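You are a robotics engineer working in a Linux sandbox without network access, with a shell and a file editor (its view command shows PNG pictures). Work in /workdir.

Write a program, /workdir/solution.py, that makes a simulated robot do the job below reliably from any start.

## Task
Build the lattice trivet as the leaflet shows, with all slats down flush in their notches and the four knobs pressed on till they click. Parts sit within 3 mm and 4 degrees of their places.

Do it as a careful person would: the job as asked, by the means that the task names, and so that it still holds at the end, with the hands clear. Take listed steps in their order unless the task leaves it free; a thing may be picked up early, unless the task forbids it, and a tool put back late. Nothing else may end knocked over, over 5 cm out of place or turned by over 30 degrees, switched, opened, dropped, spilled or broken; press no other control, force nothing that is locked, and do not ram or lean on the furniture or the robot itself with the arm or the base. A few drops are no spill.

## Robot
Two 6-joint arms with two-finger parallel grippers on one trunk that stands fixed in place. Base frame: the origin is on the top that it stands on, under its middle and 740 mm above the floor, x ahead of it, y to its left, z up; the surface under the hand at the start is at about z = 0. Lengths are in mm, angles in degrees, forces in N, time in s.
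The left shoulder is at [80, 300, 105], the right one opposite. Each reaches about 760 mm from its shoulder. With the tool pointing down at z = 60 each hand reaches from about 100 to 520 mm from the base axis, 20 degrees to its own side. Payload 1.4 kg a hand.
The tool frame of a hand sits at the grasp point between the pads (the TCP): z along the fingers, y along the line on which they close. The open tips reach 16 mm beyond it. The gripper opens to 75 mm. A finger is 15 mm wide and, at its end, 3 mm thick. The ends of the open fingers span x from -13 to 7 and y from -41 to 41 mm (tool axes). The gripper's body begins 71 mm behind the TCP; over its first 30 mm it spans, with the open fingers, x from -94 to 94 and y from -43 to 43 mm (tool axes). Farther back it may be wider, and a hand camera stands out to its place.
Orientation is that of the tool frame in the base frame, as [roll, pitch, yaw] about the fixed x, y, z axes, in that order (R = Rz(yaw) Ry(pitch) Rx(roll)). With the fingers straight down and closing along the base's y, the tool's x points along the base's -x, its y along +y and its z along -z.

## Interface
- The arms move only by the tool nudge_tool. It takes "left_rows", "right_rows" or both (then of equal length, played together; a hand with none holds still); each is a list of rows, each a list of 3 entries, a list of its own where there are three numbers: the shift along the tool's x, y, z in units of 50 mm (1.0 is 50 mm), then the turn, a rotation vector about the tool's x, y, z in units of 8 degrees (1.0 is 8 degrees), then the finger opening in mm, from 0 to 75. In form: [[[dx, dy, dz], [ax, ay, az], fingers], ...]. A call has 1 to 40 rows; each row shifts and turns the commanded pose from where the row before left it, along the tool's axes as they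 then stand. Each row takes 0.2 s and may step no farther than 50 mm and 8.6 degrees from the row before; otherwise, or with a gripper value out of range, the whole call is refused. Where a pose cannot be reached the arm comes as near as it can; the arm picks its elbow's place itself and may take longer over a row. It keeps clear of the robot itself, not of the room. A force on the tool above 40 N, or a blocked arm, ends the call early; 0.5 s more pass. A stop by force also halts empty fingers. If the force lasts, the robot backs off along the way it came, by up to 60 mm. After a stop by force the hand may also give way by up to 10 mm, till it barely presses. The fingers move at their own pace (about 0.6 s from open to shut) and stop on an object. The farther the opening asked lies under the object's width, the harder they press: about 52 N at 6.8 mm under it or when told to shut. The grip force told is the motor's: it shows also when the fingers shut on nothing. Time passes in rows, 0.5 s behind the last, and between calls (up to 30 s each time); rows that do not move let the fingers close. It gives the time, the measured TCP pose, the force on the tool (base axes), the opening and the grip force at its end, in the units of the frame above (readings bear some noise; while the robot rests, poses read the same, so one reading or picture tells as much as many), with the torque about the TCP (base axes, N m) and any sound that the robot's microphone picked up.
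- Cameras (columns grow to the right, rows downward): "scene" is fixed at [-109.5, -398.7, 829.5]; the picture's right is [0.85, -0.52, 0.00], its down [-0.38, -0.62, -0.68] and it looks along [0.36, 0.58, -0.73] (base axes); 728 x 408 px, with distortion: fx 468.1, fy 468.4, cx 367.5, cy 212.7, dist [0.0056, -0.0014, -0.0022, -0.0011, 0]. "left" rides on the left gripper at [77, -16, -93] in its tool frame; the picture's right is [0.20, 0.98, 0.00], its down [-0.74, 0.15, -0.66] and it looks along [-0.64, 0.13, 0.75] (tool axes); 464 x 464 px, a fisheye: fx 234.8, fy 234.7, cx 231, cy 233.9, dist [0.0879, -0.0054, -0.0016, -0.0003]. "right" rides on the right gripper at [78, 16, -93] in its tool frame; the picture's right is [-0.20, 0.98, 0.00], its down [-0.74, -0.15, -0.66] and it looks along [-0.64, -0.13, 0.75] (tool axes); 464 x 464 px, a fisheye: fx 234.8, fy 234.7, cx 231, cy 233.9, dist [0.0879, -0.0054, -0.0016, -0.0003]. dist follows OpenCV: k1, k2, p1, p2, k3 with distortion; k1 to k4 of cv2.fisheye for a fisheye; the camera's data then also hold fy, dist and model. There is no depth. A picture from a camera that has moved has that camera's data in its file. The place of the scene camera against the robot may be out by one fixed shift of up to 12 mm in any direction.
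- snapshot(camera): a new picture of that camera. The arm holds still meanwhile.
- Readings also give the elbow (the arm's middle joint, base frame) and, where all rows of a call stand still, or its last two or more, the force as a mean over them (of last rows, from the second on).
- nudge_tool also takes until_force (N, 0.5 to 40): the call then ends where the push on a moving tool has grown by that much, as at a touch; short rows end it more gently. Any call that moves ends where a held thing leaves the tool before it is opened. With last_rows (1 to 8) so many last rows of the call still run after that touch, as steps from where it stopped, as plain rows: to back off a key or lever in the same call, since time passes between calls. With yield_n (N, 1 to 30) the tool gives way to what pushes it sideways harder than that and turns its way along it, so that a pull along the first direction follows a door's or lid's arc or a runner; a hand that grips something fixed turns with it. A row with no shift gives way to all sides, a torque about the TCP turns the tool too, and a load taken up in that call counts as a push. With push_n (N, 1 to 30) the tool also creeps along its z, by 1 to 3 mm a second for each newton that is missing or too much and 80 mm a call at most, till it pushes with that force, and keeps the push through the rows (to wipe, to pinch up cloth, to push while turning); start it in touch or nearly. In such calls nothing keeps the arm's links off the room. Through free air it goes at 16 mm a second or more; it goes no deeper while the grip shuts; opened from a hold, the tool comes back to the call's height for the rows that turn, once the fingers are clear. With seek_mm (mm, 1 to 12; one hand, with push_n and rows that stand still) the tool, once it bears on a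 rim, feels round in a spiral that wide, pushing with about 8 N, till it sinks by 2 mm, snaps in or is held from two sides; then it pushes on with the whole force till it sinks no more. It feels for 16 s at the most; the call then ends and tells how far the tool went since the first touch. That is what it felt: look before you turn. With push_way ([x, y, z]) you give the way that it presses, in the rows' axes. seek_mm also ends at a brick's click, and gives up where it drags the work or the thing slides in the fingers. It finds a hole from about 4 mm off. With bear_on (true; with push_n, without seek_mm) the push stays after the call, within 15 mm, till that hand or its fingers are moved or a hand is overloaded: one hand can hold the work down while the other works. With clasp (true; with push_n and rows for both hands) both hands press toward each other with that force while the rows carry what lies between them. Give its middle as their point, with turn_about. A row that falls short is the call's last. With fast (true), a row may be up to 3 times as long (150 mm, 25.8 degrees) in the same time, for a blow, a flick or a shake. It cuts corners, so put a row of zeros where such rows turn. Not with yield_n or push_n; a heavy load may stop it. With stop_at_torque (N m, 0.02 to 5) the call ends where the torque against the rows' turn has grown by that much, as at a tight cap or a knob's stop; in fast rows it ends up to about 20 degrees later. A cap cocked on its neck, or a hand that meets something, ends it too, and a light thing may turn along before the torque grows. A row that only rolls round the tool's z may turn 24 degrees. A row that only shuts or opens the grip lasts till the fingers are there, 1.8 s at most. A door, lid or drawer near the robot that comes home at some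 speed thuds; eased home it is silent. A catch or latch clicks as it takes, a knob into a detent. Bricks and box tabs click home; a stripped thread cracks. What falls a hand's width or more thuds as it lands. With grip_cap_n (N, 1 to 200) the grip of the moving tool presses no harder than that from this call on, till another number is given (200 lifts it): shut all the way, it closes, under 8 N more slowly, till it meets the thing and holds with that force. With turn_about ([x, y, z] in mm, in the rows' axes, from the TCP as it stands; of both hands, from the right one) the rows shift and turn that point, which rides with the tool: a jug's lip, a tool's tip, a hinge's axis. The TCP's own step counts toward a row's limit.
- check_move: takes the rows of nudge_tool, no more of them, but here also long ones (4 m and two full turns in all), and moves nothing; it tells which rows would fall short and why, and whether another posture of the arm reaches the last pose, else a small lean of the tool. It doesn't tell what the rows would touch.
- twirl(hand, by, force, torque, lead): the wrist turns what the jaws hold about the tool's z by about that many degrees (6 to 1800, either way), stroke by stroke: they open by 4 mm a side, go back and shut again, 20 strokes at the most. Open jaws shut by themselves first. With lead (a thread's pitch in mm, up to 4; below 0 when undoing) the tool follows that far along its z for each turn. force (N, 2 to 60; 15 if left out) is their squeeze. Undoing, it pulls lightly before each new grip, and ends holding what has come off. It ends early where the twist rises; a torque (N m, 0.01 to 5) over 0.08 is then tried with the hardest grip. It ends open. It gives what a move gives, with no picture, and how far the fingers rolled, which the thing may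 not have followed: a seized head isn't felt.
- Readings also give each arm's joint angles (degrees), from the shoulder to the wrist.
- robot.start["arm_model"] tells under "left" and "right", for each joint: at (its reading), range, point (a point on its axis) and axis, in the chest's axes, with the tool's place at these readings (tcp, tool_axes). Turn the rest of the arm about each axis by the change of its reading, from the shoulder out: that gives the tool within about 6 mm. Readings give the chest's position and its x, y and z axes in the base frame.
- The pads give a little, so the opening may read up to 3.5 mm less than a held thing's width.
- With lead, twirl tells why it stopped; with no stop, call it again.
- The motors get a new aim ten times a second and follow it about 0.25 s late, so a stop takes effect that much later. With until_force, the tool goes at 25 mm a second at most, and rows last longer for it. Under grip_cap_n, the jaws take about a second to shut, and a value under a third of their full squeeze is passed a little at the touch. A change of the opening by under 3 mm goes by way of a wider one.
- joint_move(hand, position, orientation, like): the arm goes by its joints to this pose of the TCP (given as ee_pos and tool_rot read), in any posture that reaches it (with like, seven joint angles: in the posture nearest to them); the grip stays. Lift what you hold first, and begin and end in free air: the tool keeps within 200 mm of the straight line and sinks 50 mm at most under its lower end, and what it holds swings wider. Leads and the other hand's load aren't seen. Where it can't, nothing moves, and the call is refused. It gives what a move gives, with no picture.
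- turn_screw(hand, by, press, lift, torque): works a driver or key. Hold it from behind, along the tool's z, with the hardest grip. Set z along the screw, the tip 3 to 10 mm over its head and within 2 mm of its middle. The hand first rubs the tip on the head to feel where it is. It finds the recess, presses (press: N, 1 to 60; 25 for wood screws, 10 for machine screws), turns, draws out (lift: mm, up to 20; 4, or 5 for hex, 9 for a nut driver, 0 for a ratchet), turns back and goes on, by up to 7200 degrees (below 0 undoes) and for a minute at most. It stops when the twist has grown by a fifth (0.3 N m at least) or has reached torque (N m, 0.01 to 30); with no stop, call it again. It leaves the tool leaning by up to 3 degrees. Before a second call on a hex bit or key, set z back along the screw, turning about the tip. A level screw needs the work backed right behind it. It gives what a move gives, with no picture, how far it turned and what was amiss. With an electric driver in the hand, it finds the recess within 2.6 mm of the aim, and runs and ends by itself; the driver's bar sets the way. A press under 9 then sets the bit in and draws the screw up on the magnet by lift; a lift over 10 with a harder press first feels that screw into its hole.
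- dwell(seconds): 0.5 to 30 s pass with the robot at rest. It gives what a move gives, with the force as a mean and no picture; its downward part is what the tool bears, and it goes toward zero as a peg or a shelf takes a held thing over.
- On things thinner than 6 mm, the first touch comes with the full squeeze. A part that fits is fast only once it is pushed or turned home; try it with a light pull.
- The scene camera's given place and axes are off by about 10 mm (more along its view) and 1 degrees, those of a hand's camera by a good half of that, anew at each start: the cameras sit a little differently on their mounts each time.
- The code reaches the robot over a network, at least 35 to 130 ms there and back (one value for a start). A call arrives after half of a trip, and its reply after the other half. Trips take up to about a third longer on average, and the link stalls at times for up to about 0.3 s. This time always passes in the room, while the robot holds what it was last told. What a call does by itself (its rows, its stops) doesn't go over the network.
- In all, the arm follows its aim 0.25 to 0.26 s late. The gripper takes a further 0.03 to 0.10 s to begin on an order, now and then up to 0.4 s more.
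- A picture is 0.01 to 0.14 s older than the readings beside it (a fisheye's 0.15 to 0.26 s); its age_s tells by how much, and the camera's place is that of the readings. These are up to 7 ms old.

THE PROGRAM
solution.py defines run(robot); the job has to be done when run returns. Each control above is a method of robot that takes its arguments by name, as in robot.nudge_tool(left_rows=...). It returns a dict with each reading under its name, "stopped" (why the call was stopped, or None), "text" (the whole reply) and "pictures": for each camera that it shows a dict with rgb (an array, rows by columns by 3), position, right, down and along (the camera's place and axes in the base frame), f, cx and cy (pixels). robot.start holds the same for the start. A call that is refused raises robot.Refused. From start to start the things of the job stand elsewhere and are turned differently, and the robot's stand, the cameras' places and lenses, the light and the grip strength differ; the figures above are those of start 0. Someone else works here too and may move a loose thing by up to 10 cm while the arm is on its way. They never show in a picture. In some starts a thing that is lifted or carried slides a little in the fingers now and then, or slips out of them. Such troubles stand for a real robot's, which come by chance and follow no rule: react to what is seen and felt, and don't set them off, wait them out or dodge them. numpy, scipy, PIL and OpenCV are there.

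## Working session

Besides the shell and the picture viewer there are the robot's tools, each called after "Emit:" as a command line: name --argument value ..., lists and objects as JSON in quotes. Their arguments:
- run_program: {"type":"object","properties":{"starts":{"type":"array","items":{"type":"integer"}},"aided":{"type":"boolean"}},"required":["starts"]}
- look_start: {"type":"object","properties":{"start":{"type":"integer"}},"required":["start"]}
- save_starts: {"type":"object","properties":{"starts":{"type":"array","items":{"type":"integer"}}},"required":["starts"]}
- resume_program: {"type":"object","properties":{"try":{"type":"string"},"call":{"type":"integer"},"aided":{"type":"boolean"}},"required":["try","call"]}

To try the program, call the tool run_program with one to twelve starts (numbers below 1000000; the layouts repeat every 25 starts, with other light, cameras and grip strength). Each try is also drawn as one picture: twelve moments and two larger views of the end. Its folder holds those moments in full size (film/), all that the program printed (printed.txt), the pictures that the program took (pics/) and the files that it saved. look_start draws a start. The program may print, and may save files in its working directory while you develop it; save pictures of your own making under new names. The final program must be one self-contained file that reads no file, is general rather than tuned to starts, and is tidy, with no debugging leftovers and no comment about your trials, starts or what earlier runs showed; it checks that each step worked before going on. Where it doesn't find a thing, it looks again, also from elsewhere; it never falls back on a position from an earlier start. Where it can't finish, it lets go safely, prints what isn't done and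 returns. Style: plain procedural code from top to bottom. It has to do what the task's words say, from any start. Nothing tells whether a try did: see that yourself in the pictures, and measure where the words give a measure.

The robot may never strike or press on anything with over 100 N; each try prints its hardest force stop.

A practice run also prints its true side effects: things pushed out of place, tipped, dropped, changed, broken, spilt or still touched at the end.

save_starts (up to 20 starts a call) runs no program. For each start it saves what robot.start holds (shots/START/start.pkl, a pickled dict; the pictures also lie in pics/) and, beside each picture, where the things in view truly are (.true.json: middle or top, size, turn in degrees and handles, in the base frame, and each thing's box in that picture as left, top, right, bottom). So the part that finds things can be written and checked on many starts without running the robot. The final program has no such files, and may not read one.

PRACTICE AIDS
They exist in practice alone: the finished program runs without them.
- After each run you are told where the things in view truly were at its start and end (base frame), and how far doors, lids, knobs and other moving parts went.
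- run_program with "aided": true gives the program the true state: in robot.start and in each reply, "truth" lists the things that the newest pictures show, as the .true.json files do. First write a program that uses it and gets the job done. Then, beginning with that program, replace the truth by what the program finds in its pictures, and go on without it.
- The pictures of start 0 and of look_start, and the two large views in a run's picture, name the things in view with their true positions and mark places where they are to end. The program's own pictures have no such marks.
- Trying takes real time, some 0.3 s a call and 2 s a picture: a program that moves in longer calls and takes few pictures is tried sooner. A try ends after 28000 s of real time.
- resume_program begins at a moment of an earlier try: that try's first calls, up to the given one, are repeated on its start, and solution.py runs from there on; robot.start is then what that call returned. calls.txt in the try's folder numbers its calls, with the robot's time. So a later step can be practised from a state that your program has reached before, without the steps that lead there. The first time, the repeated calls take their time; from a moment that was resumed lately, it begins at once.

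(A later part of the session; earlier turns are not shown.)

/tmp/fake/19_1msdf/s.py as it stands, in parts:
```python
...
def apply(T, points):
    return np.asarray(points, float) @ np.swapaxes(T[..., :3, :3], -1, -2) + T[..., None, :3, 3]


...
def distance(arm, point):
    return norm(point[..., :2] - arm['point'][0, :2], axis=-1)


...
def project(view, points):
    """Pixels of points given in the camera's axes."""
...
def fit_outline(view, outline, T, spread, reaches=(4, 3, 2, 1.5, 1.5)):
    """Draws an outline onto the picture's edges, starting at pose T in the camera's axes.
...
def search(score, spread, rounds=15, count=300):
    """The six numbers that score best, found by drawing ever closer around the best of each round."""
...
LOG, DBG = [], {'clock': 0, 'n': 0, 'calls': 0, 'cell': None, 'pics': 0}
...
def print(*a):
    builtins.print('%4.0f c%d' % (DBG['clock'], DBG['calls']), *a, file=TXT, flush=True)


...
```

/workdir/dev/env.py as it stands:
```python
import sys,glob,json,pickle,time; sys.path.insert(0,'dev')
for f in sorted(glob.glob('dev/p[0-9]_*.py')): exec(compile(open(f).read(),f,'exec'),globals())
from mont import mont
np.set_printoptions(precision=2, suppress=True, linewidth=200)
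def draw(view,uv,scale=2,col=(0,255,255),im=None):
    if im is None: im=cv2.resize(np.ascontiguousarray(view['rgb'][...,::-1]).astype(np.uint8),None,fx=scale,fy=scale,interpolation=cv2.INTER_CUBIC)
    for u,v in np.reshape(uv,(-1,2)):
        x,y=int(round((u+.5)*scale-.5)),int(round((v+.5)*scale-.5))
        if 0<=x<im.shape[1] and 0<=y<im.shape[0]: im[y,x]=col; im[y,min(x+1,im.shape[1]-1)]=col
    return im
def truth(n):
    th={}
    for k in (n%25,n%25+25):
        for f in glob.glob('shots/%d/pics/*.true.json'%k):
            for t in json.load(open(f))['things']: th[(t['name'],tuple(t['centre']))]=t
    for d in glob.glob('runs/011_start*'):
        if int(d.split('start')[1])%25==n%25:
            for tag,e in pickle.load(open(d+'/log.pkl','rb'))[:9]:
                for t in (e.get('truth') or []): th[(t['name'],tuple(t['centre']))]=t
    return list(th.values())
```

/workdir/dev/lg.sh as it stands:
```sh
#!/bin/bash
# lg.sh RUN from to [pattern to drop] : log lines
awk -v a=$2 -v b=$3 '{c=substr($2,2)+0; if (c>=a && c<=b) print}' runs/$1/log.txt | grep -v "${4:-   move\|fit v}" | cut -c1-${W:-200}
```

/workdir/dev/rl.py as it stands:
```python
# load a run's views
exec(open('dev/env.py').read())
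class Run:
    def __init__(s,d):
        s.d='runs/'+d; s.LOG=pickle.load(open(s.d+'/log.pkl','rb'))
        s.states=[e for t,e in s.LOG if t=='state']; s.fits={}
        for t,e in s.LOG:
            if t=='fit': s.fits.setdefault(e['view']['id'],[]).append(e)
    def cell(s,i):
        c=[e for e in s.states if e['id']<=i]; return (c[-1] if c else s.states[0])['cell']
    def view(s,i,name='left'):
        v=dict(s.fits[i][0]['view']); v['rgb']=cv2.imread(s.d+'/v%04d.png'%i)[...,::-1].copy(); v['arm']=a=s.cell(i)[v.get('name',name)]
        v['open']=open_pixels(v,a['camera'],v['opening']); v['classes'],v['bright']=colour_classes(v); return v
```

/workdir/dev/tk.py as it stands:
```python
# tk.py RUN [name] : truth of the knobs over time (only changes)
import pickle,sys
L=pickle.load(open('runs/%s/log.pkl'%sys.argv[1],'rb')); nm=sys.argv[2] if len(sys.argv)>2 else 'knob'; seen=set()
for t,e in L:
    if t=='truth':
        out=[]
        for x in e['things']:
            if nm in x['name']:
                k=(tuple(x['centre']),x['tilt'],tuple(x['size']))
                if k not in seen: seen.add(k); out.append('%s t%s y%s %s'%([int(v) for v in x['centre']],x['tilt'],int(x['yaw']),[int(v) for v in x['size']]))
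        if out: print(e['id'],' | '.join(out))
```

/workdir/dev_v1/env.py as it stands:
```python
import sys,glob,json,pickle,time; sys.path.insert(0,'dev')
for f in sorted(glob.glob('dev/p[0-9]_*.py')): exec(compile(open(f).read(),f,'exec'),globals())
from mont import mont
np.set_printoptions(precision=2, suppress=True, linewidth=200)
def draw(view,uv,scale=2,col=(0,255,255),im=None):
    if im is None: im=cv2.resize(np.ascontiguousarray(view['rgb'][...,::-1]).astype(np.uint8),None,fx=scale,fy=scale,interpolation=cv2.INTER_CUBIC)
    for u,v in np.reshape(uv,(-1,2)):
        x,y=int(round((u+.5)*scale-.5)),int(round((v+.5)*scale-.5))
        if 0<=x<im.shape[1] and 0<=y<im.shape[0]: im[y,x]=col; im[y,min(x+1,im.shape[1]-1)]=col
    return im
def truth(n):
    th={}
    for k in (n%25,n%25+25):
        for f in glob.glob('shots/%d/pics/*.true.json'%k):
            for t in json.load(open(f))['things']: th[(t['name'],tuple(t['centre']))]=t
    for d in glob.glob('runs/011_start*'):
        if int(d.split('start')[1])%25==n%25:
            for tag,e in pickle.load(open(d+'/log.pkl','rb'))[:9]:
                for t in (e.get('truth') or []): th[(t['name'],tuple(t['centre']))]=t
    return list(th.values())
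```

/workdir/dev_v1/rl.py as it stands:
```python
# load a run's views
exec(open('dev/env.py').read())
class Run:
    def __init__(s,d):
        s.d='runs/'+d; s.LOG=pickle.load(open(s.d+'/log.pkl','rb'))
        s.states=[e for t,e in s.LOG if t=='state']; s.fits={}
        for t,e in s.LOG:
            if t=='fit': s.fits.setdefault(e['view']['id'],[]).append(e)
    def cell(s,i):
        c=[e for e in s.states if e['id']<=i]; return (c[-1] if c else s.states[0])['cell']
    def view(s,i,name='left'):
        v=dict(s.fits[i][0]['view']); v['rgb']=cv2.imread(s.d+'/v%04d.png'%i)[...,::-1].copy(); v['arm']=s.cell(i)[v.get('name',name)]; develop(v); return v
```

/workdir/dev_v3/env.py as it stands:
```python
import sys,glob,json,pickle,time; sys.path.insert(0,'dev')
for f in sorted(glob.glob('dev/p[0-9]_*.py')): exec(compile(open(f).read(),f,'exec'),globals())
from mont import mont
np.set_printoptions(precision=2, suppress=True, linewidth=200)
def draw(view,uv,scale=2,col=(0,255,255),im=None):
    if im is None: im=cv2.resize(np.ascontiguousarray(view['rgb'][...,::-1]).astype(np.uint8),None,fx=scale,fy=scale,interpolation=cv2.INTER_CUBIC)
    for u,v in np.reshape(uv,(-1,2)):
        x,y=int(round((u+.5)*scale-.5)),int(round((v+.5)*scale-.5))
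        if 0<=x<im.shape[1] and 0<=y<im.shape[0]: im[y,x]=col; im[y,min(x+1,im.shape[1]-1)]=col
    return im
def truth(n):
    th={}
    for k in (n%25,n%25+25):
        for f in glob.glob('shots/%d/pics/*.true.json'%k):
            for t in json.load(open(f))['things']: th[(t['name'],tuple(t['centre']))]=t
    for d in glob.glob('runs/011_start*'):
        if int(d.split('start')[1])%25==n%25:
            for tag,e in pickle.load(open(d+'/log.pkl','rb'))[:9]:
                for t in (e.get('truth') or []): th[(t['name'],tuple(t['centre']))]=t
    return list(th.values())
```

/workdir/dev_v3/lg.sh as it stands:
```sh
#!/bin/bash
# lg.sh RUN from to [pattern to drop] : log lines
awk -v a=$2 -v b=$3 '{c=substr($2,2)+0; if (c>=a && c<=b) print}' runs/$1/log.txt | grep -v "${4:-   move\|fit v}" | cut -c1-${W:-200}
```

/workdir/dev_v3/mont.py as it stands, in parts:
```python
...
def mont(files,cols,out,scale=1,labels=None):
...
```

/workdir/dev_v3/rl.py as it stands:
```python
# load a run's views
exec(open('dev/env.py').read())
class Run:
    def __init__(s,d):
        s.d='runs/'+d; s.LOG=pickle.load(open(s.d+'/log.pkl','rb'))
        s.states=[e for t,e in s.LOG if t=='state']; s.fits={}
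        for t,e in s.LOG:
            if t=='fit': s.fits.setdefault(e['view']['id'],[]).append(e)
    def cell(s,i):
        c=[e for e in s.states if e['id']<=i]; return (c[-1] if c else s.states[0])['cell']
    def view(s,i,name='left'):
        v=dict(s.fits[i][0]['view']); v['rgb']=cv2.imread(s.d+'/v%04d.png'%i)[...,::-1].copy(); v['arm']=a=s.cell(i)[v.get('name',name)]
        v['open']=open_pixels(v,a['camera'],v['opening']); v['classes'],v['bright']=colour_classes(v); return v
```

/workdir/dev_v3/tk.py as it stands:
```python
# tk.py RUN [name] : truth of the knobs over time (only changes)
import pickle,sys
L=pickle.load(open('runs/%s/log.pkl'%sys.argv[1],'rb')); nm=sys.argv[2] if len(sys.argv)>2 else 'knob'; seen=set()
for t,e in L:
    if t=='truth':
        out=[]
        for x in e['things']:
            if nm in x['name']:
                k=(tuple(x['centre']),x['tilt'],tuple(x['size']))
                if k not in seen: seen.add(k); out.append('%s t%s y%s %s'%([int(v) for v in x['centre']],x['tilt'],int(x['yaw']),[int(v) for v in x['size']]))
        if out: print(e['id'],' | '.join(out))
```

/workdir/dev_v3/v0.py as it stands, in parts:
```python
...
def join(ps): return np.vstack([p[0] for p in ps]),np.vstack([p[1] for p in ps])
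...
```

View /workdir/dev/a.png

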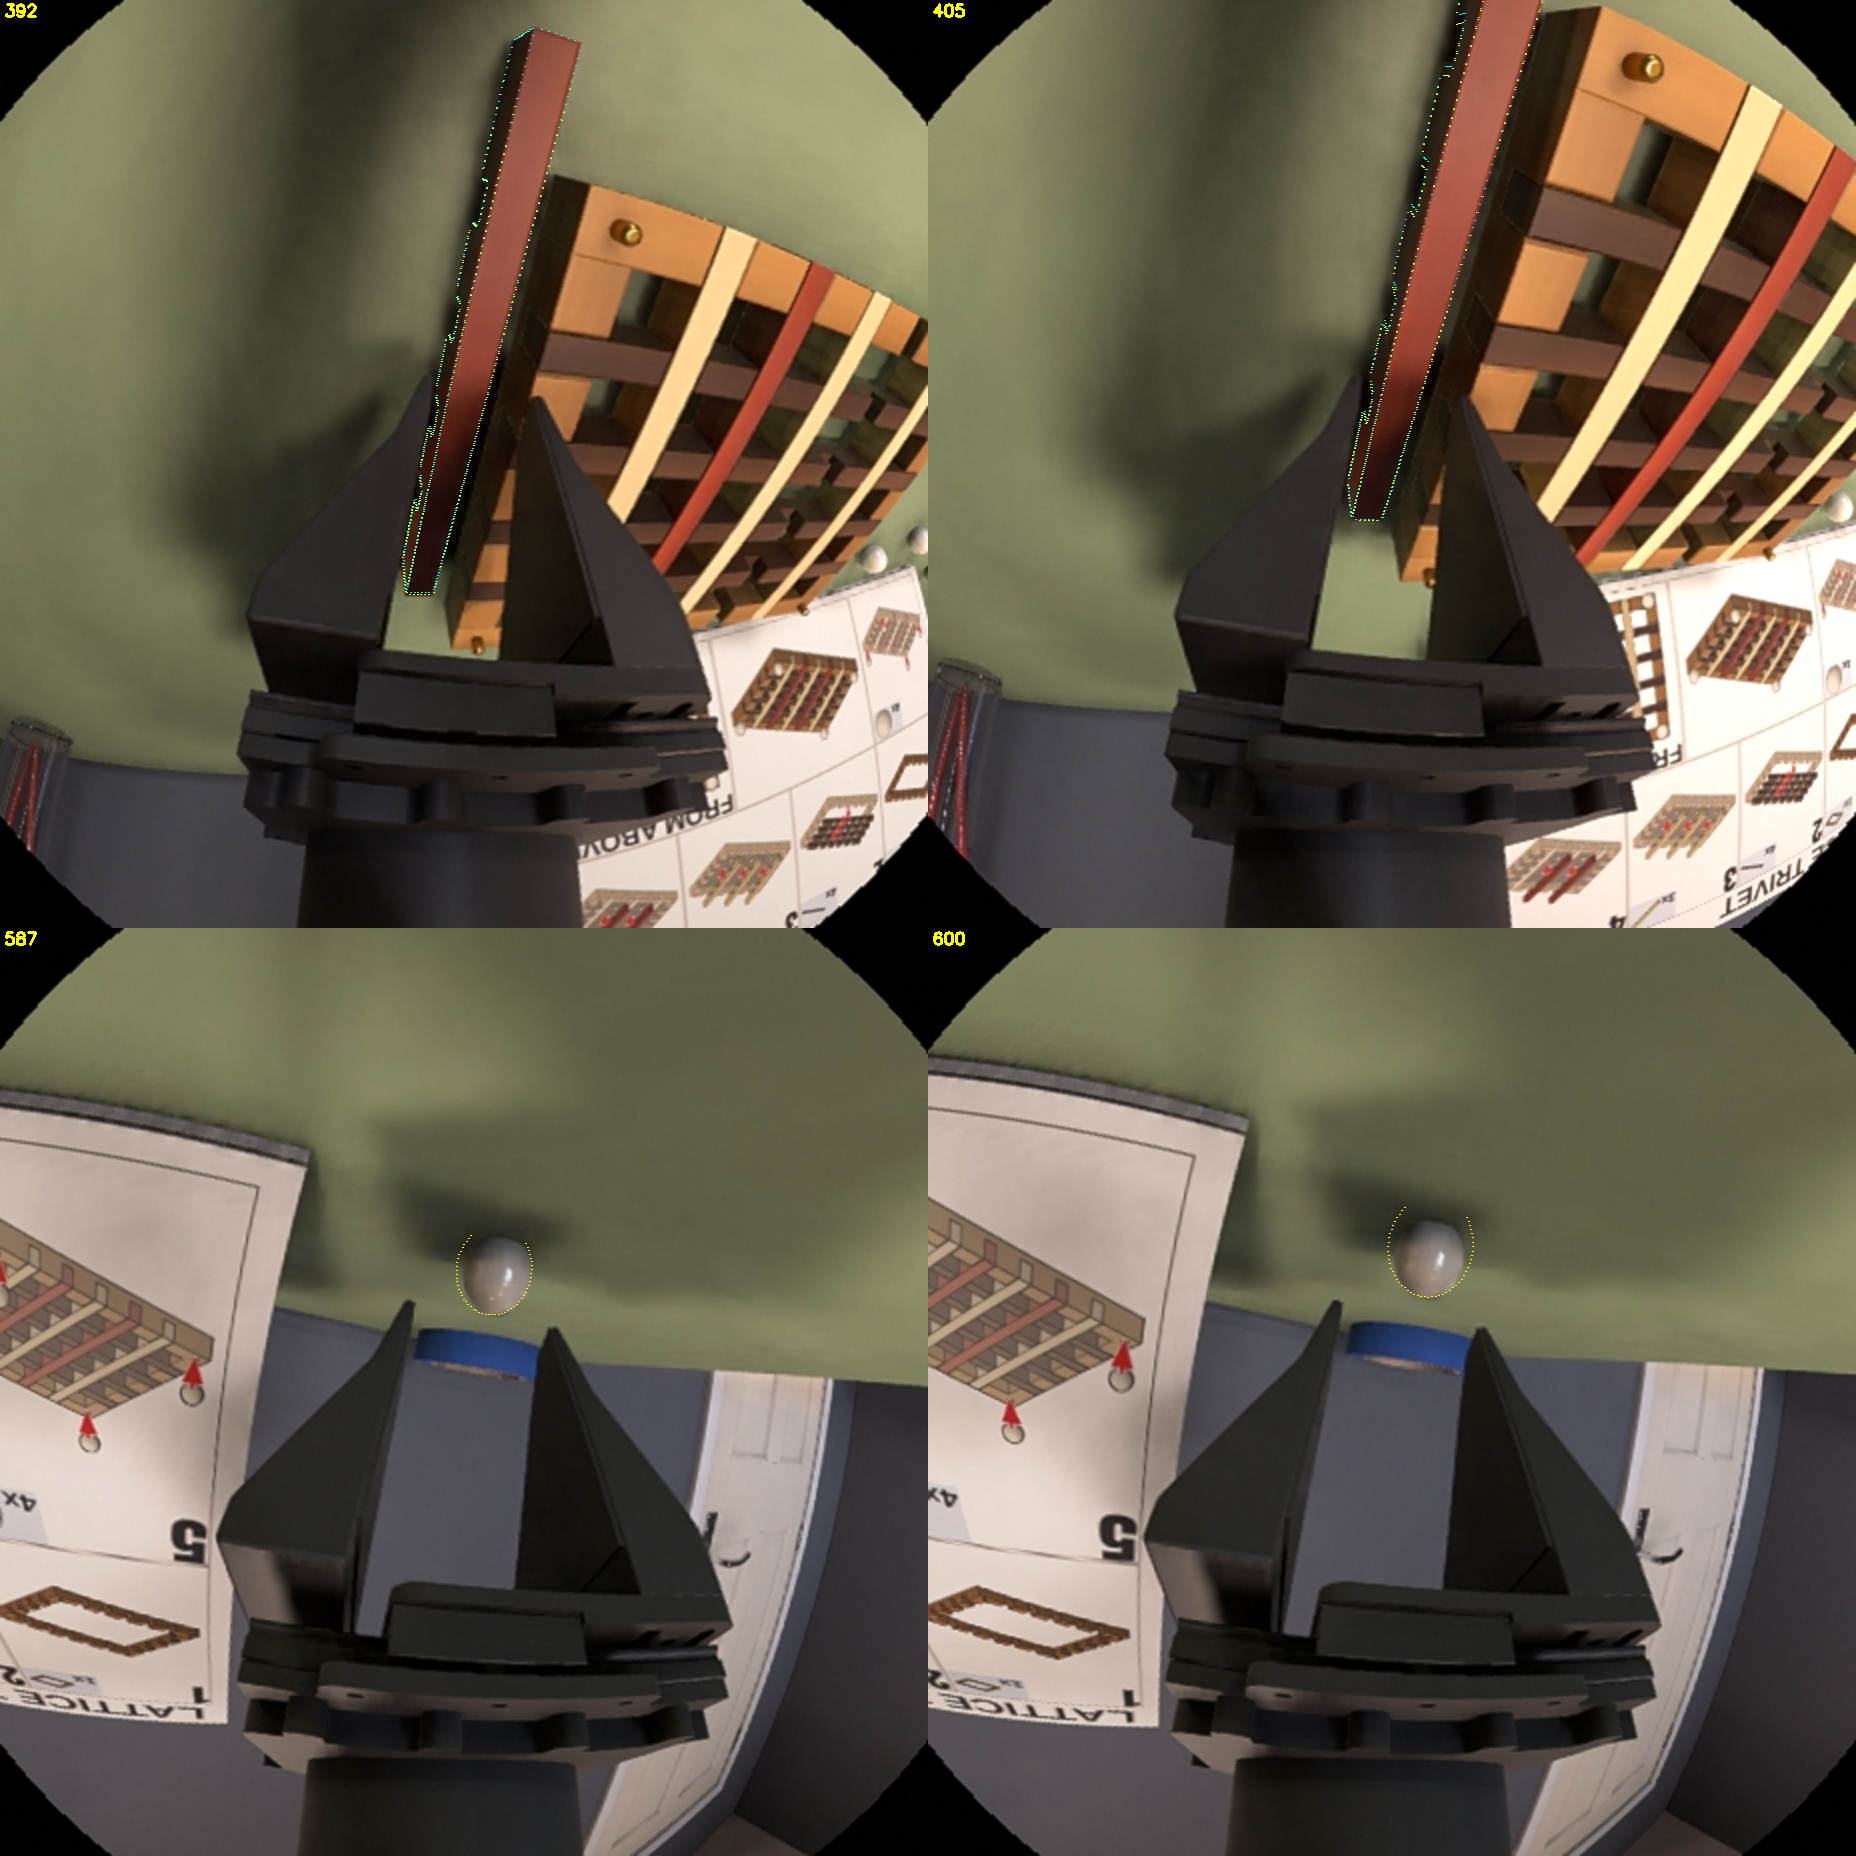

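```bash
cd /workdir; cat > dev/t43.py <<'E'
# knob height from apparent size vs felt table
exec(open('dev/rl.py').read())
import re,os
rows=[]
for d in sorted(glob.glob('runs/01[67]_start*')):
    r=Run(os.path.basename(d)); L=open(d+'/log.txt').read().split('\n')
    for i,l in enumerate(L):
        if 'TABLE' in l:
            c=int(l.split()[1][1:]); z=float(l.split()[3]); m=L[i-1]
            miss=np.array(re.search(r'miss \[(.*?)\]',m).group(1).split(),float); F=eval(re.search(r'F (\[.*?\])',m).group(1))
            ids=[k for k in r.fits if c<k<=c+2]; prev=[k for k in r.fits if c-4<=k<c]
            if not ids or 'right' in ''.join(x for x in L[i-8:i] if 'PLAN' in x): continue
            out=[]
            for k in (prev[-1:]+ids[:1]):
                v=r.view(k); f=r.fits[k][-1]; T=f['T']; W=v['pose']@T
                way=(W@[0,0,9,1])[:3]-v['pose'][:3,3]; D=norm(way)
                T2,h,s=fit_outline(v,knob_outline,T,[10,10,6,.001,.001,.001],(4,3,3,2,1.5,1.5))
                out+=[(v['pose']@T2)[2,3]-z,s,D,-way[2]/D]
            if len(out)==8: rows.append([int(d.split('start')[1]),c,distance(v['arm'],W[:3,3]),z,miss[2],F[2]]+out)
R=np.array(rows); pickle.dump(R,open('/tmp/R43.pkl','wb'))
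print('start call radius felt missz Fz | dz share dist steep | dz share dist steep')
for x in R[np.argsort(R[:,2])]: print('%3d %3d r%3.0f z%5.1f m%5.1f F%5.1f | %5.1f %.2f %3.0f %.2f | %5.1f %.2f %3.0f %.2f'%tuple(x))
E
python3 dev/t43.py > /tmp/o43.txt; wc -l /tmp/o43.txt; awk 'NR==1 || NR%3==0' /tmp/o43.txt | head -32; tail -n 22 /tmp/o43.txt
```

```text
114 /tmp/o43.txt
start call radius felt missz Fz | dz share dist steep | dz share dist steep
 40 370 r278 z  0.5 m  6.7 F  5.0 |  -7.0 0.85 190 0.95 |  -6.6 0.88 168 0.92
 35 375 r289 z  0.9 m  7.1 F  7.7 |  -4.0 0.85 194 0.92 |  -1.0 0.90 161 0.88
 35 396 r305 z  0.1 m  6.3 F  5.9 |  -3.4 0.89 185 0.80 |  -2.7 0.93 153 0.71
 25 275 r312 z  0.4 m  6.6 F  4.0 |  -3.5 0.88 184 0.91 |  -3.2 0.82 161 0.89
 14 420 r322 z -1.9 m  4.3 F  3.9 |  -3.9 0.97 196 0.89 |  -3.5 0.99 163 0.84
 40 444 r325 z -0.3 m  6.0 F  5.6 |  -8.0 0.92 197 0.90 |  -8.8 0.82 164 0.86
 46 380 r335 z -0.5 m  5.7 F  4.7 |  -8.7 0.79 197 0.92 |  -1.5 0.65 165 0.86
 46 401 r346 z  0.5 m  6.7 F  6.2 |  -0.9 0.83 192 0.81 |  -1.0 0.81 159 0.73
 35 326 r347 z -0.2 m  6.0 F  4.5 |  -4.0 0.81 180 0.89 |  -1.2 0.86 158 0.84
 11 354 r356 z  2.2 m  8.4 F  5.0 |  -4.4 0.88 185 0.92 |  -2.5 0.88 145 0.89
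 46 356 r363 z  0.1 m  6.3 F  5.0 |  -9.7 0.85 196 0.91 |  -4.9 0.67 163 0.86
  6 311 r384 z -2.7 m  3.5 F  3.2 |  -1.7 0.90 196 0.91 |   1.4 0.74 160 0.85
  6 288 r390 z -2.4 m  3.8 F  2.3 |  -0.8 0.89 192 0.91 |   0.9 0.89 161 0.86
 19 456 r406 z -1.2 m  5.0 F  3.8 |  -1.0 0.94 180 0.83 |  -0.8 0.92 147 0.75
  4 440 r434 z  0.7 m  6.9 F  4.7 |  -9.2 0.93 180 0.91 |  -6.6 0.76 154 0.87
 47 317 r438 z -2.5 m  3.8 F  5.0 |   7.7 0.54 181 0.90 |   0.5 0.74 157 0.84
 38 364 r438 z -1.9 m  4.3 F  2.1 |  -1.0 0.89 181 0.85 |  -1.5 0.90 148 0.77
 27 531 r439 z -1.5 m  4.7 F  3.2 |  -1.2 0.90 183 0.92 |  -0.8 0.89 147 0.87
 45 324 r439 z  1.8 m  8.0 F  4.9 |  -1.6 0.94 186 0.81 |   1.4 0.89 156 0.71
 45 372 r440 z  1.9 m  8.1 F  5.5 |  -1.9 0.85 185 0.81 |  -0.2 0.94 156 0.71
 38 414 r441 z -2.2 m  4.0 F  3.7 |  -1.4 0.88 176 0.85 |   0.0 0.90 149 0.76
  4 418 r442 z -2.4 m  3.8 F  2.7 |  -1.6 0.88 188 0.85 |   0.0 0.86 156 0.79
 17 358 r446 z  6.1 m 12.3 F  6.9 |  -1.5 0.92 186 0.92 |   0.7 0.92 146 0.89
 11 376 r452 z  3.4 m  9.6 F  5.7 |  -4.1 0.92 179 0.87 |  -1.3 0.83 142 0.80
 12 453 r462 z -0.6 m  5.6 F  2.3 | -13.3 0.68 194 0.98 |  -1.1 0.75 156 0.96
 47 371 r480 z -2.8 m  3.4 F  2.5 |  -5.1 0.67 199 0.95 |  -1.1 0.82 164 0.92
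  4 351 r492 z -2.6 m  3.6 F  3.5 |  -0.8 0.83 173 0.80 |   0.2 0.92 150 0.72
 38 318 r508 z -2.4 m  3.9 F  1.2 |  -2.8 0.85 178 0.94 |  -0.8 0.89 151 0.92
 22 407 r515 z  0.5 m  6.7 F  3.5 | -11.6 0.62 180 0.97 |  -8.5 0.75 143 0.94
  4 375 r529 z -3.2 m  3.0 F  1.6 | -13.1 0.81 198 0.97 |  -7.3 0.67 157 0.96
 45 407 r554 z  4.4 m 10.7 F  6.0 |  -2.2 0.93 173 0.61 |  -0.2 0.85 143 0.48
 45 407 r554 z  4.4 m 10.7 F  6.0 |  -2.2 0.93 173 0.61 |  -0.2 0.85 143 0.48
 26 542 r557 z -3.0 m  3.2 F -0.2 |  -1.6 0.94 165 0.74 |  -0.8 0.88 145 0.56
 27 425 r568 z -2.7 m  3.5 F  3.2 |   0.9 0.92 162 0.69 |   0.8 0.89 139 0.48
 38 345 r581 z -2.5 m  3.7 F  0.8 |  -1.1 0.88 161 0.64 |  -1.6 0.80 138 0.40
 16 376 r584 z -5.5 m  0.7 F  1.6 |   0.2 0.95 156 0.67 |  -0.5 0.91 142 0.48
  4 399 r587 z -1.3 m  4.9 F -0.2 |  -1.7 0.97 165 0.63 |  -1.6 0.84 145 0.47
  4 488 r590 z  2.6 m  8.8 F  5.0 |  -0.6 0.97 171 0.63 |  -0.4 0.89 138 0.44
 38 392 r593 z -4.2 m  2.0 F  1.3 |   0.6 0.84 155 0.61 |  -0.2 0.76 141 0.40
 24 534 r594 z -3.2 m  3.0 F  3.8 |  -0.1 0.96 155 0.60 |  -0.1 0.85 142 0.39
 45 307 r597 z  6.1 m 12.3 F  5.2 |  -3.1 0.91 175 0.50 |  -2.9 0.69 131 0.29
 27 513 r627 z -3.1 m  3.1 F  2.0 |  -0.3 0.93 152 0.59 |   0.2 0.87 137 0.32
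 16 417 r627 z -4.5 m  1.6 F  0.0 |  -1.5 0.86 148 0.61 |  -1.8 0.80 133 0.35
 26 598 r636 z -0.7 m  5.5 F  1.1 |  -5.9 0.86 150 0.56 |  -5.7 0.80 122 0.33
  4 441 r636 z -2.9 m  3.3 F  0.4 |  -0.5 0.86 155 0.53 |  -0.3 0.74 144 0.26
  4 529 r636 z  3.3 m  9.3 F  1.0 |  -0.7 0.95 161 0.51 |  -0.7 0.72 133 0.30
 47 395 r639 z -5.0 m  1.2 F  0.6 |  -4.3 0.86 142 0.52 |  -1.5 0.58 157 0.24
 27 468 r641 z -3.1 m  3.1 F  1.0 |   0.3 1.00 151 0.53 |  -0.2 0.81 136 0.27
 26 607 r644 z -2.3 m  3.8 F -0.8 |  -4.2 0.88 150 0.55 |  -4.1 0.81 131 0.32
 22 434 r645 z  0.1 m  6.3 F  3.1 |   0.1 0.75 144 0.49 |  -1.0 0.81 116 0.31
 26 585 r645 z -3.6 m  2.6 F  0.2 |  -4.5 0.98 141 0.60 |  -3.0 0.74 137 0.28
 24 576 r663 z -3.9 m  2.2 F  3.1 |   3.5 0.95 153 0.49 |  -0.6 0.83 132 0.24
 38 469 r671 z -2.3 m  3.9 F  2.8 |  -0.7 0.82 150 0.52 |  -0.3 0.96 141 0.20
```

```bash
cd /workdir; W=150 dev/lg.sh 017_start35 402 406 "  move"; W=150 dev/lg.sh 017_start45 331 336 "  move"; W=150 dev/lg.sh 017_start45 355 360 "  move"; python3 dev/tk.py 017_start45 knob | awk '$1>=325 && $1<=372' | cut -c1-150;  python3 dev/tk.py 017_start35 knob | awk '$1>=398 && $1<=412' | cut -c1-150; cat dev/show.py; cat dev/mont.py
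```

```text
 794 c405       fit v405 n2672 hits 836 share 0.67 [-0.21  0.69 -1.83  0.12  0.38  0.  ]
 794 c405       fit v405 n2672 hits 841 share 0.67 [-0.19 -0.78  0.14  0.14  0.37  0.01]
 794 c405       fit v405 n59 hits 12 share 0.48 [-2.57  0.07 -0.   -0.   -0.   -0.  ]
 794 c405       fit v405 n59 hits 12 share 0.46 [ 0.13 -0.01 -0.    0.   -0.   -0.  ]
 794 c405 see_both TROUBLE the part is not in the fingers as it should be
 794 c405 knob part: the part is not in the fingers as it should be
 630 c333       fit v333 n2736 hits 582 share 0.69 [ 2.38 -2.21  0.3  -0.3  -0.12  0.34]
 630 c333       fit v333 n2736 hits 600 share 0.71 [ 0.85 -0.73 -1.69 -0.29 -0.12 -0.66]
 630 c333       fit v333 n58 hits 21 share 1.00 [-0.67 -0.13 -0.    0.   -0.   -0.  ]
 630 c333       fit v333 n58 hits 20 share 0.95 [-0.21 -0.15 -0.    0.   -0.   -0.  ]
 630 c333   MISS [-2.66 -2.61 37.16 -0.01  0.15 -0.31] frame (389,163,45) load [ -0.66   0.15  20.87  -0.12 -14.97   0.07]
 635 c335       fit v335 n2684 hits 521 share 0.68 [-1.09  0.18  0.39 -0.05 -0.19 -0.07]
 635 c335       fit v335 n2684 hits 518 share 0.68 [ 0.41  0.18 -1.58 -0.05 -0.17 -0.08]
 635 c335       fit v335 n58 hits 11 share 0.52 [ 0.18 -0.04 -0.    0.   -0.   -0.  ]
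 635 c335       fit v335 n58 hits 13 share 0.65 [ 0.28 -0.03 -0.   -0.   -0.   -0.  ]
 635 c335 see_both TROUBLE the part is not in the fingers as it should be
 635 c335 knob part: the part is not in the fingers as it should be
 676 c357       fit v357 n2584 hits 690 share 0.72 [ 0.19 -0.42 -0.26 -0.27 -0.5  -0.03]
 676 c357       fit v357 n2584 hits 694 share 0.72 [ 0.2  -0.42 -2.25 -0.24 -0.52 -0.04]
 676 c357       fit v357 n58 hits 20 share 0.87 [-0.26 -0.09 -0.    0.   -0.   -0.  ]
 676 c357       fit v357 n58 hits 15 share 0.62 [ 0.15  0.12  0.   -0.   -0.   -0.  ]
 676 c357   MISS [-0.66  0.11 35.66 -0.41  0.08  0.03] frame (389,162,45) load [ -0.82   0.08  20.99   0.08 -15.15  -0.2 ]
 680 c359       fit v359 n2511 hits 616 share 0.71 [ 0.15  0.06  0.15 -0.17 -0.37 -0.09]
 680 c359       fit v359 n2511 hits 614 share 0.71 [ 1.66  1.57  2.15 -0.17 -0.37 -0.08]
 680 c359       fit v359 n58 hits 14 share 0.61 [ 0.14 -0.08  0.    0.    0.    0.  ]
 680 c359       fit v359 n58 hits 13 share 0.57 [ 0.61 -0.11  0.    0.    0.   -0.  ]
 680 c359 see_both TROUBLE the part is not in the fingers as it should be
 680 c359 knob part: the part is not in the fingers as it should be
333 [531, 175, 75] t0 y21 [22, 21, 22]
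335 [534, 178, 52] t1 y22 [22, 21, 22]
339 [501, 319, 71] t0 y39 [22, 21, 22]
346 [500, 319, 11] t0 y39 [22, 21, 22]
357 [533, 176, 74] t1 y-6 [22, 21, 22]
359 [533, 176, 50] t0 y-6 [22, 21, 22]
363 [500, 319, 72] t1 y41 [22, 21, 22]
405 [306, 259, 73] t0 y75 [22, 21, 22]
408 [341, 289, 73] t0 y81 [22, 21, 22]
411 [341, 318, 74] t0 y87 [22, 21, 22]
# show.py RUN id id ... : overlays of the fits
exec(open('dev/env.py').read())
d=sys.argv[1]; LOG=pickle.load(open('runs/%s/log.pkl'%d,'rb')); ims=[]
sc=2 if len(sys.argv)<=6 else 1
for i in map(int,sys.argv[2:]):
    rgb=cv2.imread('runs/%s/v%04d.png'%(d,i))[...,::-1]; im=draw({'rgb':rgb},[],sc); k=0
    for tag,e in LOG:
        if tag=='fit' and e['view']['id']==i:
            im=draw(None,project(e['view'],apply(e['T'],e['pts'].astype(float)))[::2 if sc==1 else 1],sc,[(0,255,255),(255,255,0),(255,0,255),(0,255,0),(0,0,255)][k%5],im); k+=1
    ims.append(im)
mont(ims,2 if sc==2 else 4,'dev/a.png',1,sys.argv[2:])
import cv2,sys,numpy as np
def mont(files,cols,out,scale=1,labels=None):
    ims=[cv2.imread(f) if isinstance(f,str) else f for f in files]
    ims=[cv2.resize(i,None,fx=scale,fy=scale,interpolation=cv2.INTER_CUBIC if scale>1 else cv2.INTER_AREA) for i in ims]
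    h=max(i.shape[0] for i in ims);w=max(i.shape[1] for i in ims)
    rows=(len(ims)+cols-1)//cols
    M=np.zeros((rows*h,cols*w,3),np.uint8)
    for k,i in enumerate(ims):
        i=i.copy()
        if labels: cv2.putText(i,str(labels[k]),(4,16),0,0.55,(0,255,255),2)
        M[k//cols*h:k//cols*h+i.shape[0],k%cols*w:k%cols*w+i.shape[1]]=i
    cv2.imwrite(out,M)
if __name__=='__main__':
    mont(sys.argv[4:],int(sys.argv[2]),sys.argv[1],float(sys.argv[3]),[f.split('/')[-1][:14] for f in sys.argv[4:]])
```

```bash
cd /workdir; cat > dev/crop.py <<'E'
# crop.py u v half RUN:id ... : zoomed crops with overlays
exec(open('dev/env.py').read())
u,v,h=map(int,sys.argv[1:4]); ims=[]; sc=max(1,220//h)
for a in sys.argv[4:]:
    d,i=a.split(':'); i=int(i); LOG=pickle.load(open('runs/%s/log.pkl'%d,'rb'))
    rgb=cv2.imread('runs/%s/v%04d.png'%(d,i))[...,::-1]; im=draw({'rgb':rgb},[],sc)
    es=[e for tag,e in LOG if tag=='fit' and e['view']['id']==i][-1:]
    for e in es: im=draw(None,project(e['view'],apply(e['T'],e['pts'].astype(float))),sc,(0,0,255),im)
    ims.append(im[max(0,(v-h)*sc):(v+h)*sc,max(0,(u-h)*sc):(u+h)*sc])
mont(ims,min(4,len(ims)),'dev/a.png',1,[a[-9:] for a in sys.argv[4:]])
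E
python3 dev/crop.py 236 205 55 017_start35:405 017_start45:333 017_start45:335 017_start45:359 && echo ok; W=170 dev/lg.sh 017_start14 356 381 "fit v" | head -40
```

```text
ok
 683 c357    move 9 z84 miss [ 4.67 -0.82 -7.62  0.26  1.74 -0.25] F [-3.3, -0.2, -2.5] w 20.3
 683 c357 TAKEN knob 20.3 [-0.31 -0.12 -1.36  0.78 -1.37 -0.15]
 686 c359    move 8 z84 miss [ 1.61  0.18 -8.59  0.49  2.27  0.48] F [-2.1, 0.5, -1.2] w 20.3
 687 c361   MISS [-4.8   0.23 30.48 -0.02  1.63  0.57] frame (247,166,91) load [ 7.71  0.37 19.91  0.78  1.37 -0.15]
 691 c362    move 7 z65 miss [-7.12  0.33 -0.94 -0.79  0.68 -0.21] F [-4.6, 2.2, -0.9] w 20.3
 691 c363   MISS [-8.38  1.63 17.71 -1.02 -0.54 -0.16] frame (247,165,91) load [ 7.63  0.1  19.9   0.78  1.37 -0.15]
 694 c364    move 7 z59 miss [-5.41 -0.23  0.13 -0.73  0.58 -0.16] F [-4.5, 0.5, -0.9] w 20.3
 694 c365   MISS [-4.49 -0.46 13.97 -0.7   0.3  -0.2 ] frame (246,164,91) load [ 7.66  0.12 19.9   0.78  1.37 -0.15]
 698 c366    move 7 z58 miss [-5.02  1.98  0.06 -0.68  0.25 -0.1 ] F [-4.9, 1.7, -1.4] w 20.3
 698 c367   MISS [-4.42  0.47 12.66 -0.72  0.22 -0.1 ] frame (245,165,91) load [ 7.63  0.08 19.89  0.78  1.37 -0.15]
 702 c368    move 7 z59 miss [-3.34  0.9   1.37 -0.64 -0.02 -0.  ] F [-4.9, 0.7, 0.2] w 20.3
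 702 c369   MISS [-3.74  0.09 13.55 -0.68  0.07 -0.08] frame (245,165,91) load [ 7.62  0.06 19.89  0.78  1.37 -0.15]
 705 c370    move 7 z60 miss [-2.48 -0.37 -0.56 -0.6  -0.07 -0.08] F [-3.2, 1.3, -0.9] w 20.2
 705 c371   MISS [-2.33 -0.66 12.55 -0.54 -0.19  0.04] frame (245,165,91) load [ 7.68  0.13 19.89  0.78  1.37 -0.15]
 709 c372    move 7 z59 miss [-2.68  2.19  0.46 -0.44 -0.07  0.13] F [-3.1, 1.1, -0.7] w 20.2
 709 c373   MISS [-2.92  0.87 13.17 -0.34 -0.04  0.05] frame (245,166,91) load [ 7.64  0.06 19.88  0.78  1.37 -0.15]
 713 c374    move 7 z60 miss [-3.46  2.36 -0.9   0.01  0.35 -0.06] F [-3.4, 1.4, -0.8] w 20.2
 713 c375   MISS [-3.66  2.54 12.07 -0.13  0.33  0.01] frame (245,166,91) load [ 7.63  0.12 19.88  0.78  1.37 -0.15]
 717 c376    move 7 z60 miss [-2.82  0.68 -0.7  -0.23  0.17  0.02] F [-2.5, 0.7, -0.8] w 20.2
 717 c377   MISS [-3.38 -0.34 12.58 -0.19  0.22 -0.04] frame (246,166,91) load [ 7.65  0.1  19.88  0.78  1.37 -0.15]
 720 c378    move 7 z59 miss [-3.3   1.35 -1.37 -0.23  0.54 -0.03] F [-2.2, 2.1, -0.6] w 20.2
 720 c379   MISS [-3.24  1.24 11.45 -0.23  0.42  0.02] frame (245,166,91) load [ 7.62  0.08 19.87  0.78  1.37 -0.15]
 724 c380    move 7 z60 miss [-1.29  1.42 -2.04  0.    0.42  0.11] F [-0.6, 1.0, -0.7] w 20.2
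 724 c380 knob part: the knob part cannot be lined up
 727 c381    move 6 z84 miss [-2.69  1.41  0.57 -0.01 -0.4   0.11] F [-5.2, 2.2, -1.0] w 20.2
```

View /workdir/dev/a.png

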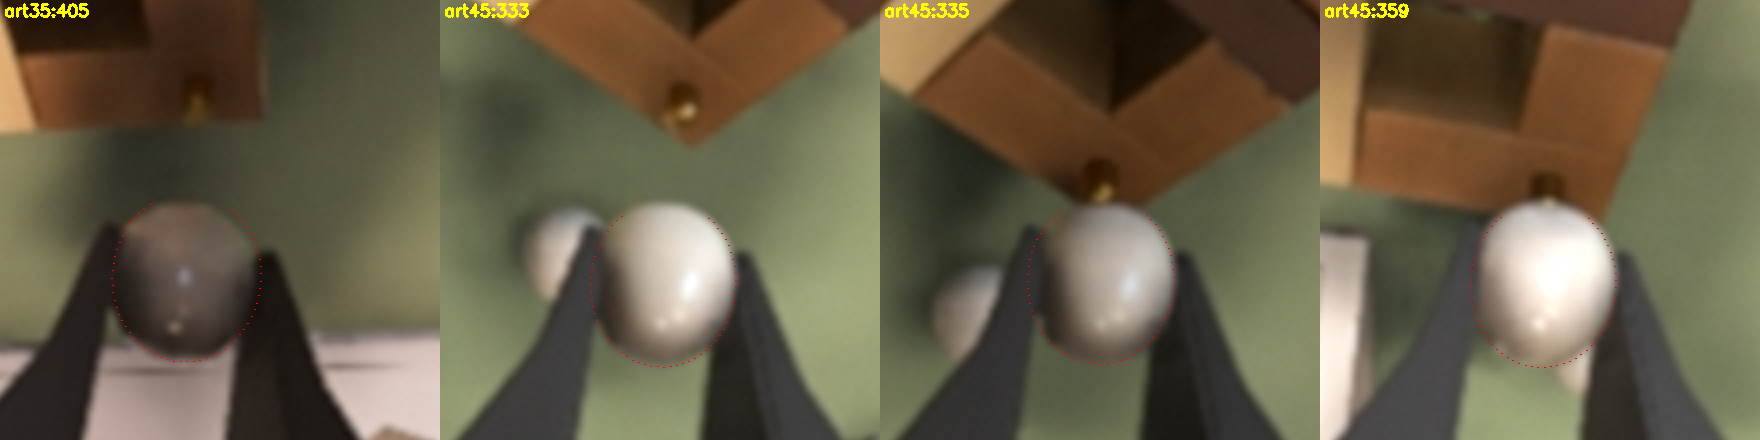

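```bash
cd /workdir; cat > /tmp/r3.py <<'E'
exec(open('dev/rl.py').read())
r=Run(sys.argv[1]); a,b=int(sys.argv[2]),int(sys.argv[3])
for t,e in r.LOG:
    if t=='move' and a<=e['id']<=b:
        p=e['path']; print(e['id'],len(p),e['free'],'q',p[-1].round(0),'way',np.sign((p[-1]-p[-2]).round(2)).astype(int),'err',(e['q']-p[-1]).round(1),'lag',e['lag'].round(1).ravel())
E
python3 /tmp/r3.py 017_start14 335 392 | cut -c1-230; W=170 dev/lg.sh 017_start14 345 357 "fit v"
```

```text
336 7 True q [ -1. -25. 139.  71.  89.  24.] way [ 1  1  1 -1  1  1] err [ 0.3  2.1 -0.4 -0.2  0.4  0.2] lag [-1.  -1.   1.2  0.6 -1.  -1.   0.7  0.9 -0.5 -0.5  0.6  0.7]
338 7 True q [ -0. -25. 139.  71.  89.  25.] way [ 1  1 -1 -1  1  1] err [ 0.5  3.  -0.2 -0.2  0.6  0.4] lag [-1.  -1.   1.2  0.6 -1.  -1.   0.7  0.9 -0.6 -0.6  0.6  0.7]
340 7 True q [  0. -25. 139.  71.  89.  25.] way [ 1  1  1 -1  1  1] err [ 0.8  3.4 -0.7  0.   0.5  0.8] lag [-1.  -1.   1.5  0.6 -1.  -1.   0.7  0.9 -0.6 -0.6  0.6  0.7]
342 7 False q [ -0. -24. 142.  68.  89.  24.] way [-1  1  1 -1 -1 -1] err [ 0.6  2.6 -1.1  0.5  0.4  0.9] lag [-1.  -1.   1.5  0.6 -1.  -1.   0.7  0.9 -0.6 -0.6  0.6  0.7]
344 3 False q [ -0. -24. 142.  68.  89.  24.] way [ 1 -1  1 -1  0  1] err [ 0.8  3.  -1.3  0.6  0.4  0.9] lag [-1.  -1.   1.5  0.6 -1.  -1.   0.7  0.9 -0.6 -0.6  0.6  0.7]
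346 6 True q [ -0. -25. 138.  73.  89.  24.] way [ 0 -1 -1  1  0  0] err [ 1.   3.4 -0.3 -1.   0.8  1.2] lag [-1.  -1.   1.5  1.  -1.  -1.   0.7  1.2 -0.7 -0.6  0.6  0.7]
348 11 True q [-18.  20.  90.  70.  90.  -0.] way [-1  1 -1  1  1 -1] err [ 1.   1.8 -1.7  1.2  0.7  1. ] lag [-1.  -1.   1.5  0.6 -1.  -1.   1.   1.2 -1.  -0.6  0.6  1. ]
350 5 True q [-18.  23.  96.  61.  90.  -0.] way [-1  1  1 -1  0 -1] err [ 1.   1.9 -2.3  2.3  1.2  1.1] lag [-1.  -1.   1.8  0.6 -1.  -1.   1.   1.2 -1.  -0.2  0.6  1. ]
351 8 False q [-18.  25. 101.  54.  90.  -0.] way [ 0  1  1 -1  0  0] err [ 0.8  0.8 -2.1  2.2  1.1  1. ] lag [-1.  -1.   1.8  0.6 -1.  -1.   1.   1.2 -1.  -0.2  0.6  1. ]
352 5 True q [-18.  23.  96.  62.  90.  -0.] way [ 0 -1 -1  1  0  0] err [ 1.   2.4 -1.9  0.7  1.1  1.1] lag [-1.  -1.   1.8  0.4 -1.  -1.   1.   1.6 -1.  -0.2  0.6  1. ]
354 7 True q [-19.  25.  98.  57.  90.  -1.] way [ 0  1  1 -1  0  0] err [ 1.   1.8 -1.8  1.8  1.2  1.1] lag [-1.  -1.   2.2  0.4 -1.  -1.   1.   1.6 -1.   0.1  0.6  1. ]
355 7 True q [-19.  25.  98.  57.  90.  -1.] way [ 1  1  1 -1  1  1] err [ 0.4  1.4 -1.5  1.4  0.8  0.2] lag [-1.  -1.   2.5  0.4 -1.  -1.   1.   1.6 -1.   0.5  0.6  1. ]
357 9 True q [-19.  22.  88.  70.  90.  -1.] way [ 0 -1 -1  1  0  0] err [ 0.7  2.7 -1.7  0.6  0.8  0.5] lag [-1.  -1.   2.5  0.2 -1.  -1.   1.   1.9 -1.   0.5  0.6  1. ]
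359 8 True q [  4.  13. 100.  69.  91.  -1.] way [ 1 -1  1 -1  1 -1] err [ 0.   2.8 -1.   0.5  0.3  0.5] lag [-1.  -1.   2.5  0.2 -1.  -1.   1.   2.3 -1.   0.5  0.6  1. ]
362 7 True q [  5.  14. 103.  64.  91.  -1.] way [ 1  1  1 -1  1  1] err [-0.4 -0.9  1.4  0.1 -0.8 -0.6] lag [-0.9 -0.7  2.2  0.2 -0.7 -0.8  1.   2.3 -1.   0.5  0.6  1. ]
364 7 True q [  5.  16. 102.  64.  91.  -0.] way [ 1  1  1 -1  1  1] err [-0.2 -0.7  0.9  0.2 -0.8 -0.4] lag [-0.8 -0.5  1.8  0.2 -0.4 -0.6  1.   2.3 -1.   0.6  0.6  1. ]
366 7 True q [  5.  16. 102.  64.  91.  -0.] way [ 1  1  1 -1  1  1] err [-0.6 -0.9  1.2 -0.1 -0.7 -0.7] lag [-0.6 -0.1  1.5  0.2 -0.2 -0.4  1.   2.3 -1.   0.6  0.6  1. ]
368 7 True q [  5.  15. 103.  64.  91.  -0.] way [ 1  1  1 -1  1  1] err [-0.4 -0.9  0.8  0.  -0.6 -0.4] lag [-0.4  0.2  1.2  0.2  0.  -0.2  1.   2.3 -1.   0.6  0.6  1. ]
370 7 True q [  5.  15. 103.  64.  91.  -0.] way [ 1  1  1 -1  1  1] err [-0.2 -0.6  0.9 -0.4 -0.6 -0.3] lag [-0.4  0.4  0.9  0.2  0.2 -0.1  1.   2.3 -1.   0.4  0.6  1. ]
372 7 True q [  5.  15. 103.  64.  91.  -0.] way [ 1  1  1 -1  1  1] err [-0.6 -0.7  0.8 -0.2 -0.4 -0.5] lag [-0.2  0.6  0.6  0.2  0.4  0.   1.   2.3 -1.   0.4  0.6  1. ]
374 7 True q [  5.  15. 103.  64.  91.  -1.] way [ 1  1  1 -1  1  1] err [-0.4 -0.4  0.8 -0.1 -0.  -0.4] lag [-0.   0.8  0.4  0.2  0.4  0.2  1.   2.3 -1.   0.4  0.6  1. ]
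376 7 True q [  5.  15. 103.  64.  91.  -1.] way [ 1  1  1 -1  1  1] err [-0.2 -0.4  0.7 -0.2 -0.2 -0.2] lag [ 0.   0.9  0.1  0.2  0.5  0.2  1.   2.3 -1.   0.3  0.6  1. ]
378 7 True q [  5.  15. 103.  64.  91.  -1.] way [ 1  1  1 -1  1  1] err [-0.3 -0.2  0.6  0.  -0.3 -0.4] lag [ 0.1  1.  -0.1  0.2  0.5  0.4  1.   2.3 -1.   0.3  0.6  1. ]
380 7 True q [  5.  15. 102.  64.  91.  -1.] way [ 1  1  1 -1  1  1] err [-0.3  0.2  0.3 -0.1 -0.  -0.1] lag [ 0.2  0.9 -0.2  0.2  0.6  0.4  1.   2.3 -1.   0.3  0.6  1. ]
381 6 True q [ 5. 14. 98. 69. 91. -1.] way [ 0 -1 -1  1  0  0] err [-0.2 -1.   1.  -0.4  0.  -0.1] lag [ 0.2  0.9 -0.2  0.3  0.6  0.4  1.   1.9 -0.6  0.3  0.6  1. ]
383 11 True q [-8. 22. 88. 72. 90. 31.] way [-1  1 -1  1 -1  1] err [-0.3 -0.1  1.4 -0.5  0.2 -0.3] lag [ 0.2  0.9 -0.2  0.5  0.6  0.5  0.9  1.9 -0.3  0.3  0.6  1. ]
385 9 True q [-8. 24. 97. 60. 90. 31.] way [ 0  1  1 -1  0  0] err [-0.2 -0.  -1.   0.3  0.2 -0.4] lag [ 0.2  0.9  0.1  0.5  0.6  0.5  0.9  1.9 -0.3  0.4  0.6  1. ]
386 5 False q [-8. 26. 99. 57. 90. 31.] way [ 0  1  1 -1  0  0] err [-0.2 -0.4 -0.1 -0.2  0.2 -0.4] lag [ 0.2  0.9  0.1  0.5  0.6  0.5  0.9  1.9 -0.3  0.4  0.6  1. ]
388 9 True q [-8. 22. 88. 72. 90. 31.] way [ 0 -1 -1  1  0  0] err [-0.3 -0.6  1.3 -0.1  0.2 -0.4] lag [0.2 0.9 0.1 0.5 0.6 0.5 0.9 1.7 0.  0.4 0.6 1. ]
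390 8 True q [-27.  27.  81.  73.  90.   3.] way [-1  1 -1  1  0 -1] err [-0.3  0.   0.7  0.   0.4 -0.4] lag [0.2 0.9 0.1 0.5 0.6 0.5 0.8 1.7 0.3 0.4 0.6 0.9]
392 5 True q [-27.  28.  89.  63.  90.   3.] way [ 1  1  1 -1  0  1] err [-0.4 -0.2 -0.4  0.1  0.3 -0.1] lag [0.2 1.  0.3 0.5 0.6 0.5 0.8 1.7 0.3 0.4 0.6 0.9]
 660 c346    move 6 z70 miss [ 3.44 -0.21 -4.83  0.93  2.06  0.1 ] F [-2.4, -0.7, -2.7] w 37.5
 660 c346 BUILT knob
 660 c346 PLAN knob left (360,400,18) x4/l0 cost 1 True cpu 0.1
 664 c348    move 11 z85 miss [ 3.44 -3.02 -2.49  0.33  1.46  0.05] F [-5.4, -1.8, -1.6] w 37.5
 664 c349    parts k(362,402,0)1.31 k(368,455,0)1.21 k(488,458,0)1.20 cpu 0.1
 664 c349       colour knob 0.96 seen 1.00
 664 c349 PLAN knob left (363,402,18) x4/l0 cost -5 True cpu 0.1
 667 c350    move 5 z41 miss [ 1.65 -2.46 -0.    0.57  2.07  0.14] F [-5.1, -0.7, -1.1] w 37.5
 670 c351    move 8 z10 miss [ 2.12 -1.12  4.31  0.81  1.2   0.25] F [-5.9, -2.8, 2.4] w 37.6
 670 c351   TABLE -1.9 at (363,402,18)
 672 c352    move 5 z45 miss [ 5.27 -1.55 -5.69  0.73  1.49  0.05] F [-4.1, -0.8, -0.7] w 37.1
 672 c353       colour knob 0.94 seen 1.00
 676 c354    move 7 z19 miss [ 0.87 -2.75 -2.36  0.56  2.08  0.14] F [-4.9, -1.3, -1.2] w 37.1
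 678 c355    move 7 z19 miss [ 0.16  0.03 -1.39  0.31  1.55 -0.15] F [-5.1, -1.0, -0.5] w 37.1
 683 c357    move 9 z84 miss [ 4.67 -0.82 -7.62  0.26  1.74 -0.25] F [-3.3, -0.2, -2.5] w 20.3
 683 c357 TAKEN knob 20.3 [-0.31 -0.12 -1.36  0.78 -1.37 -0.15]
```

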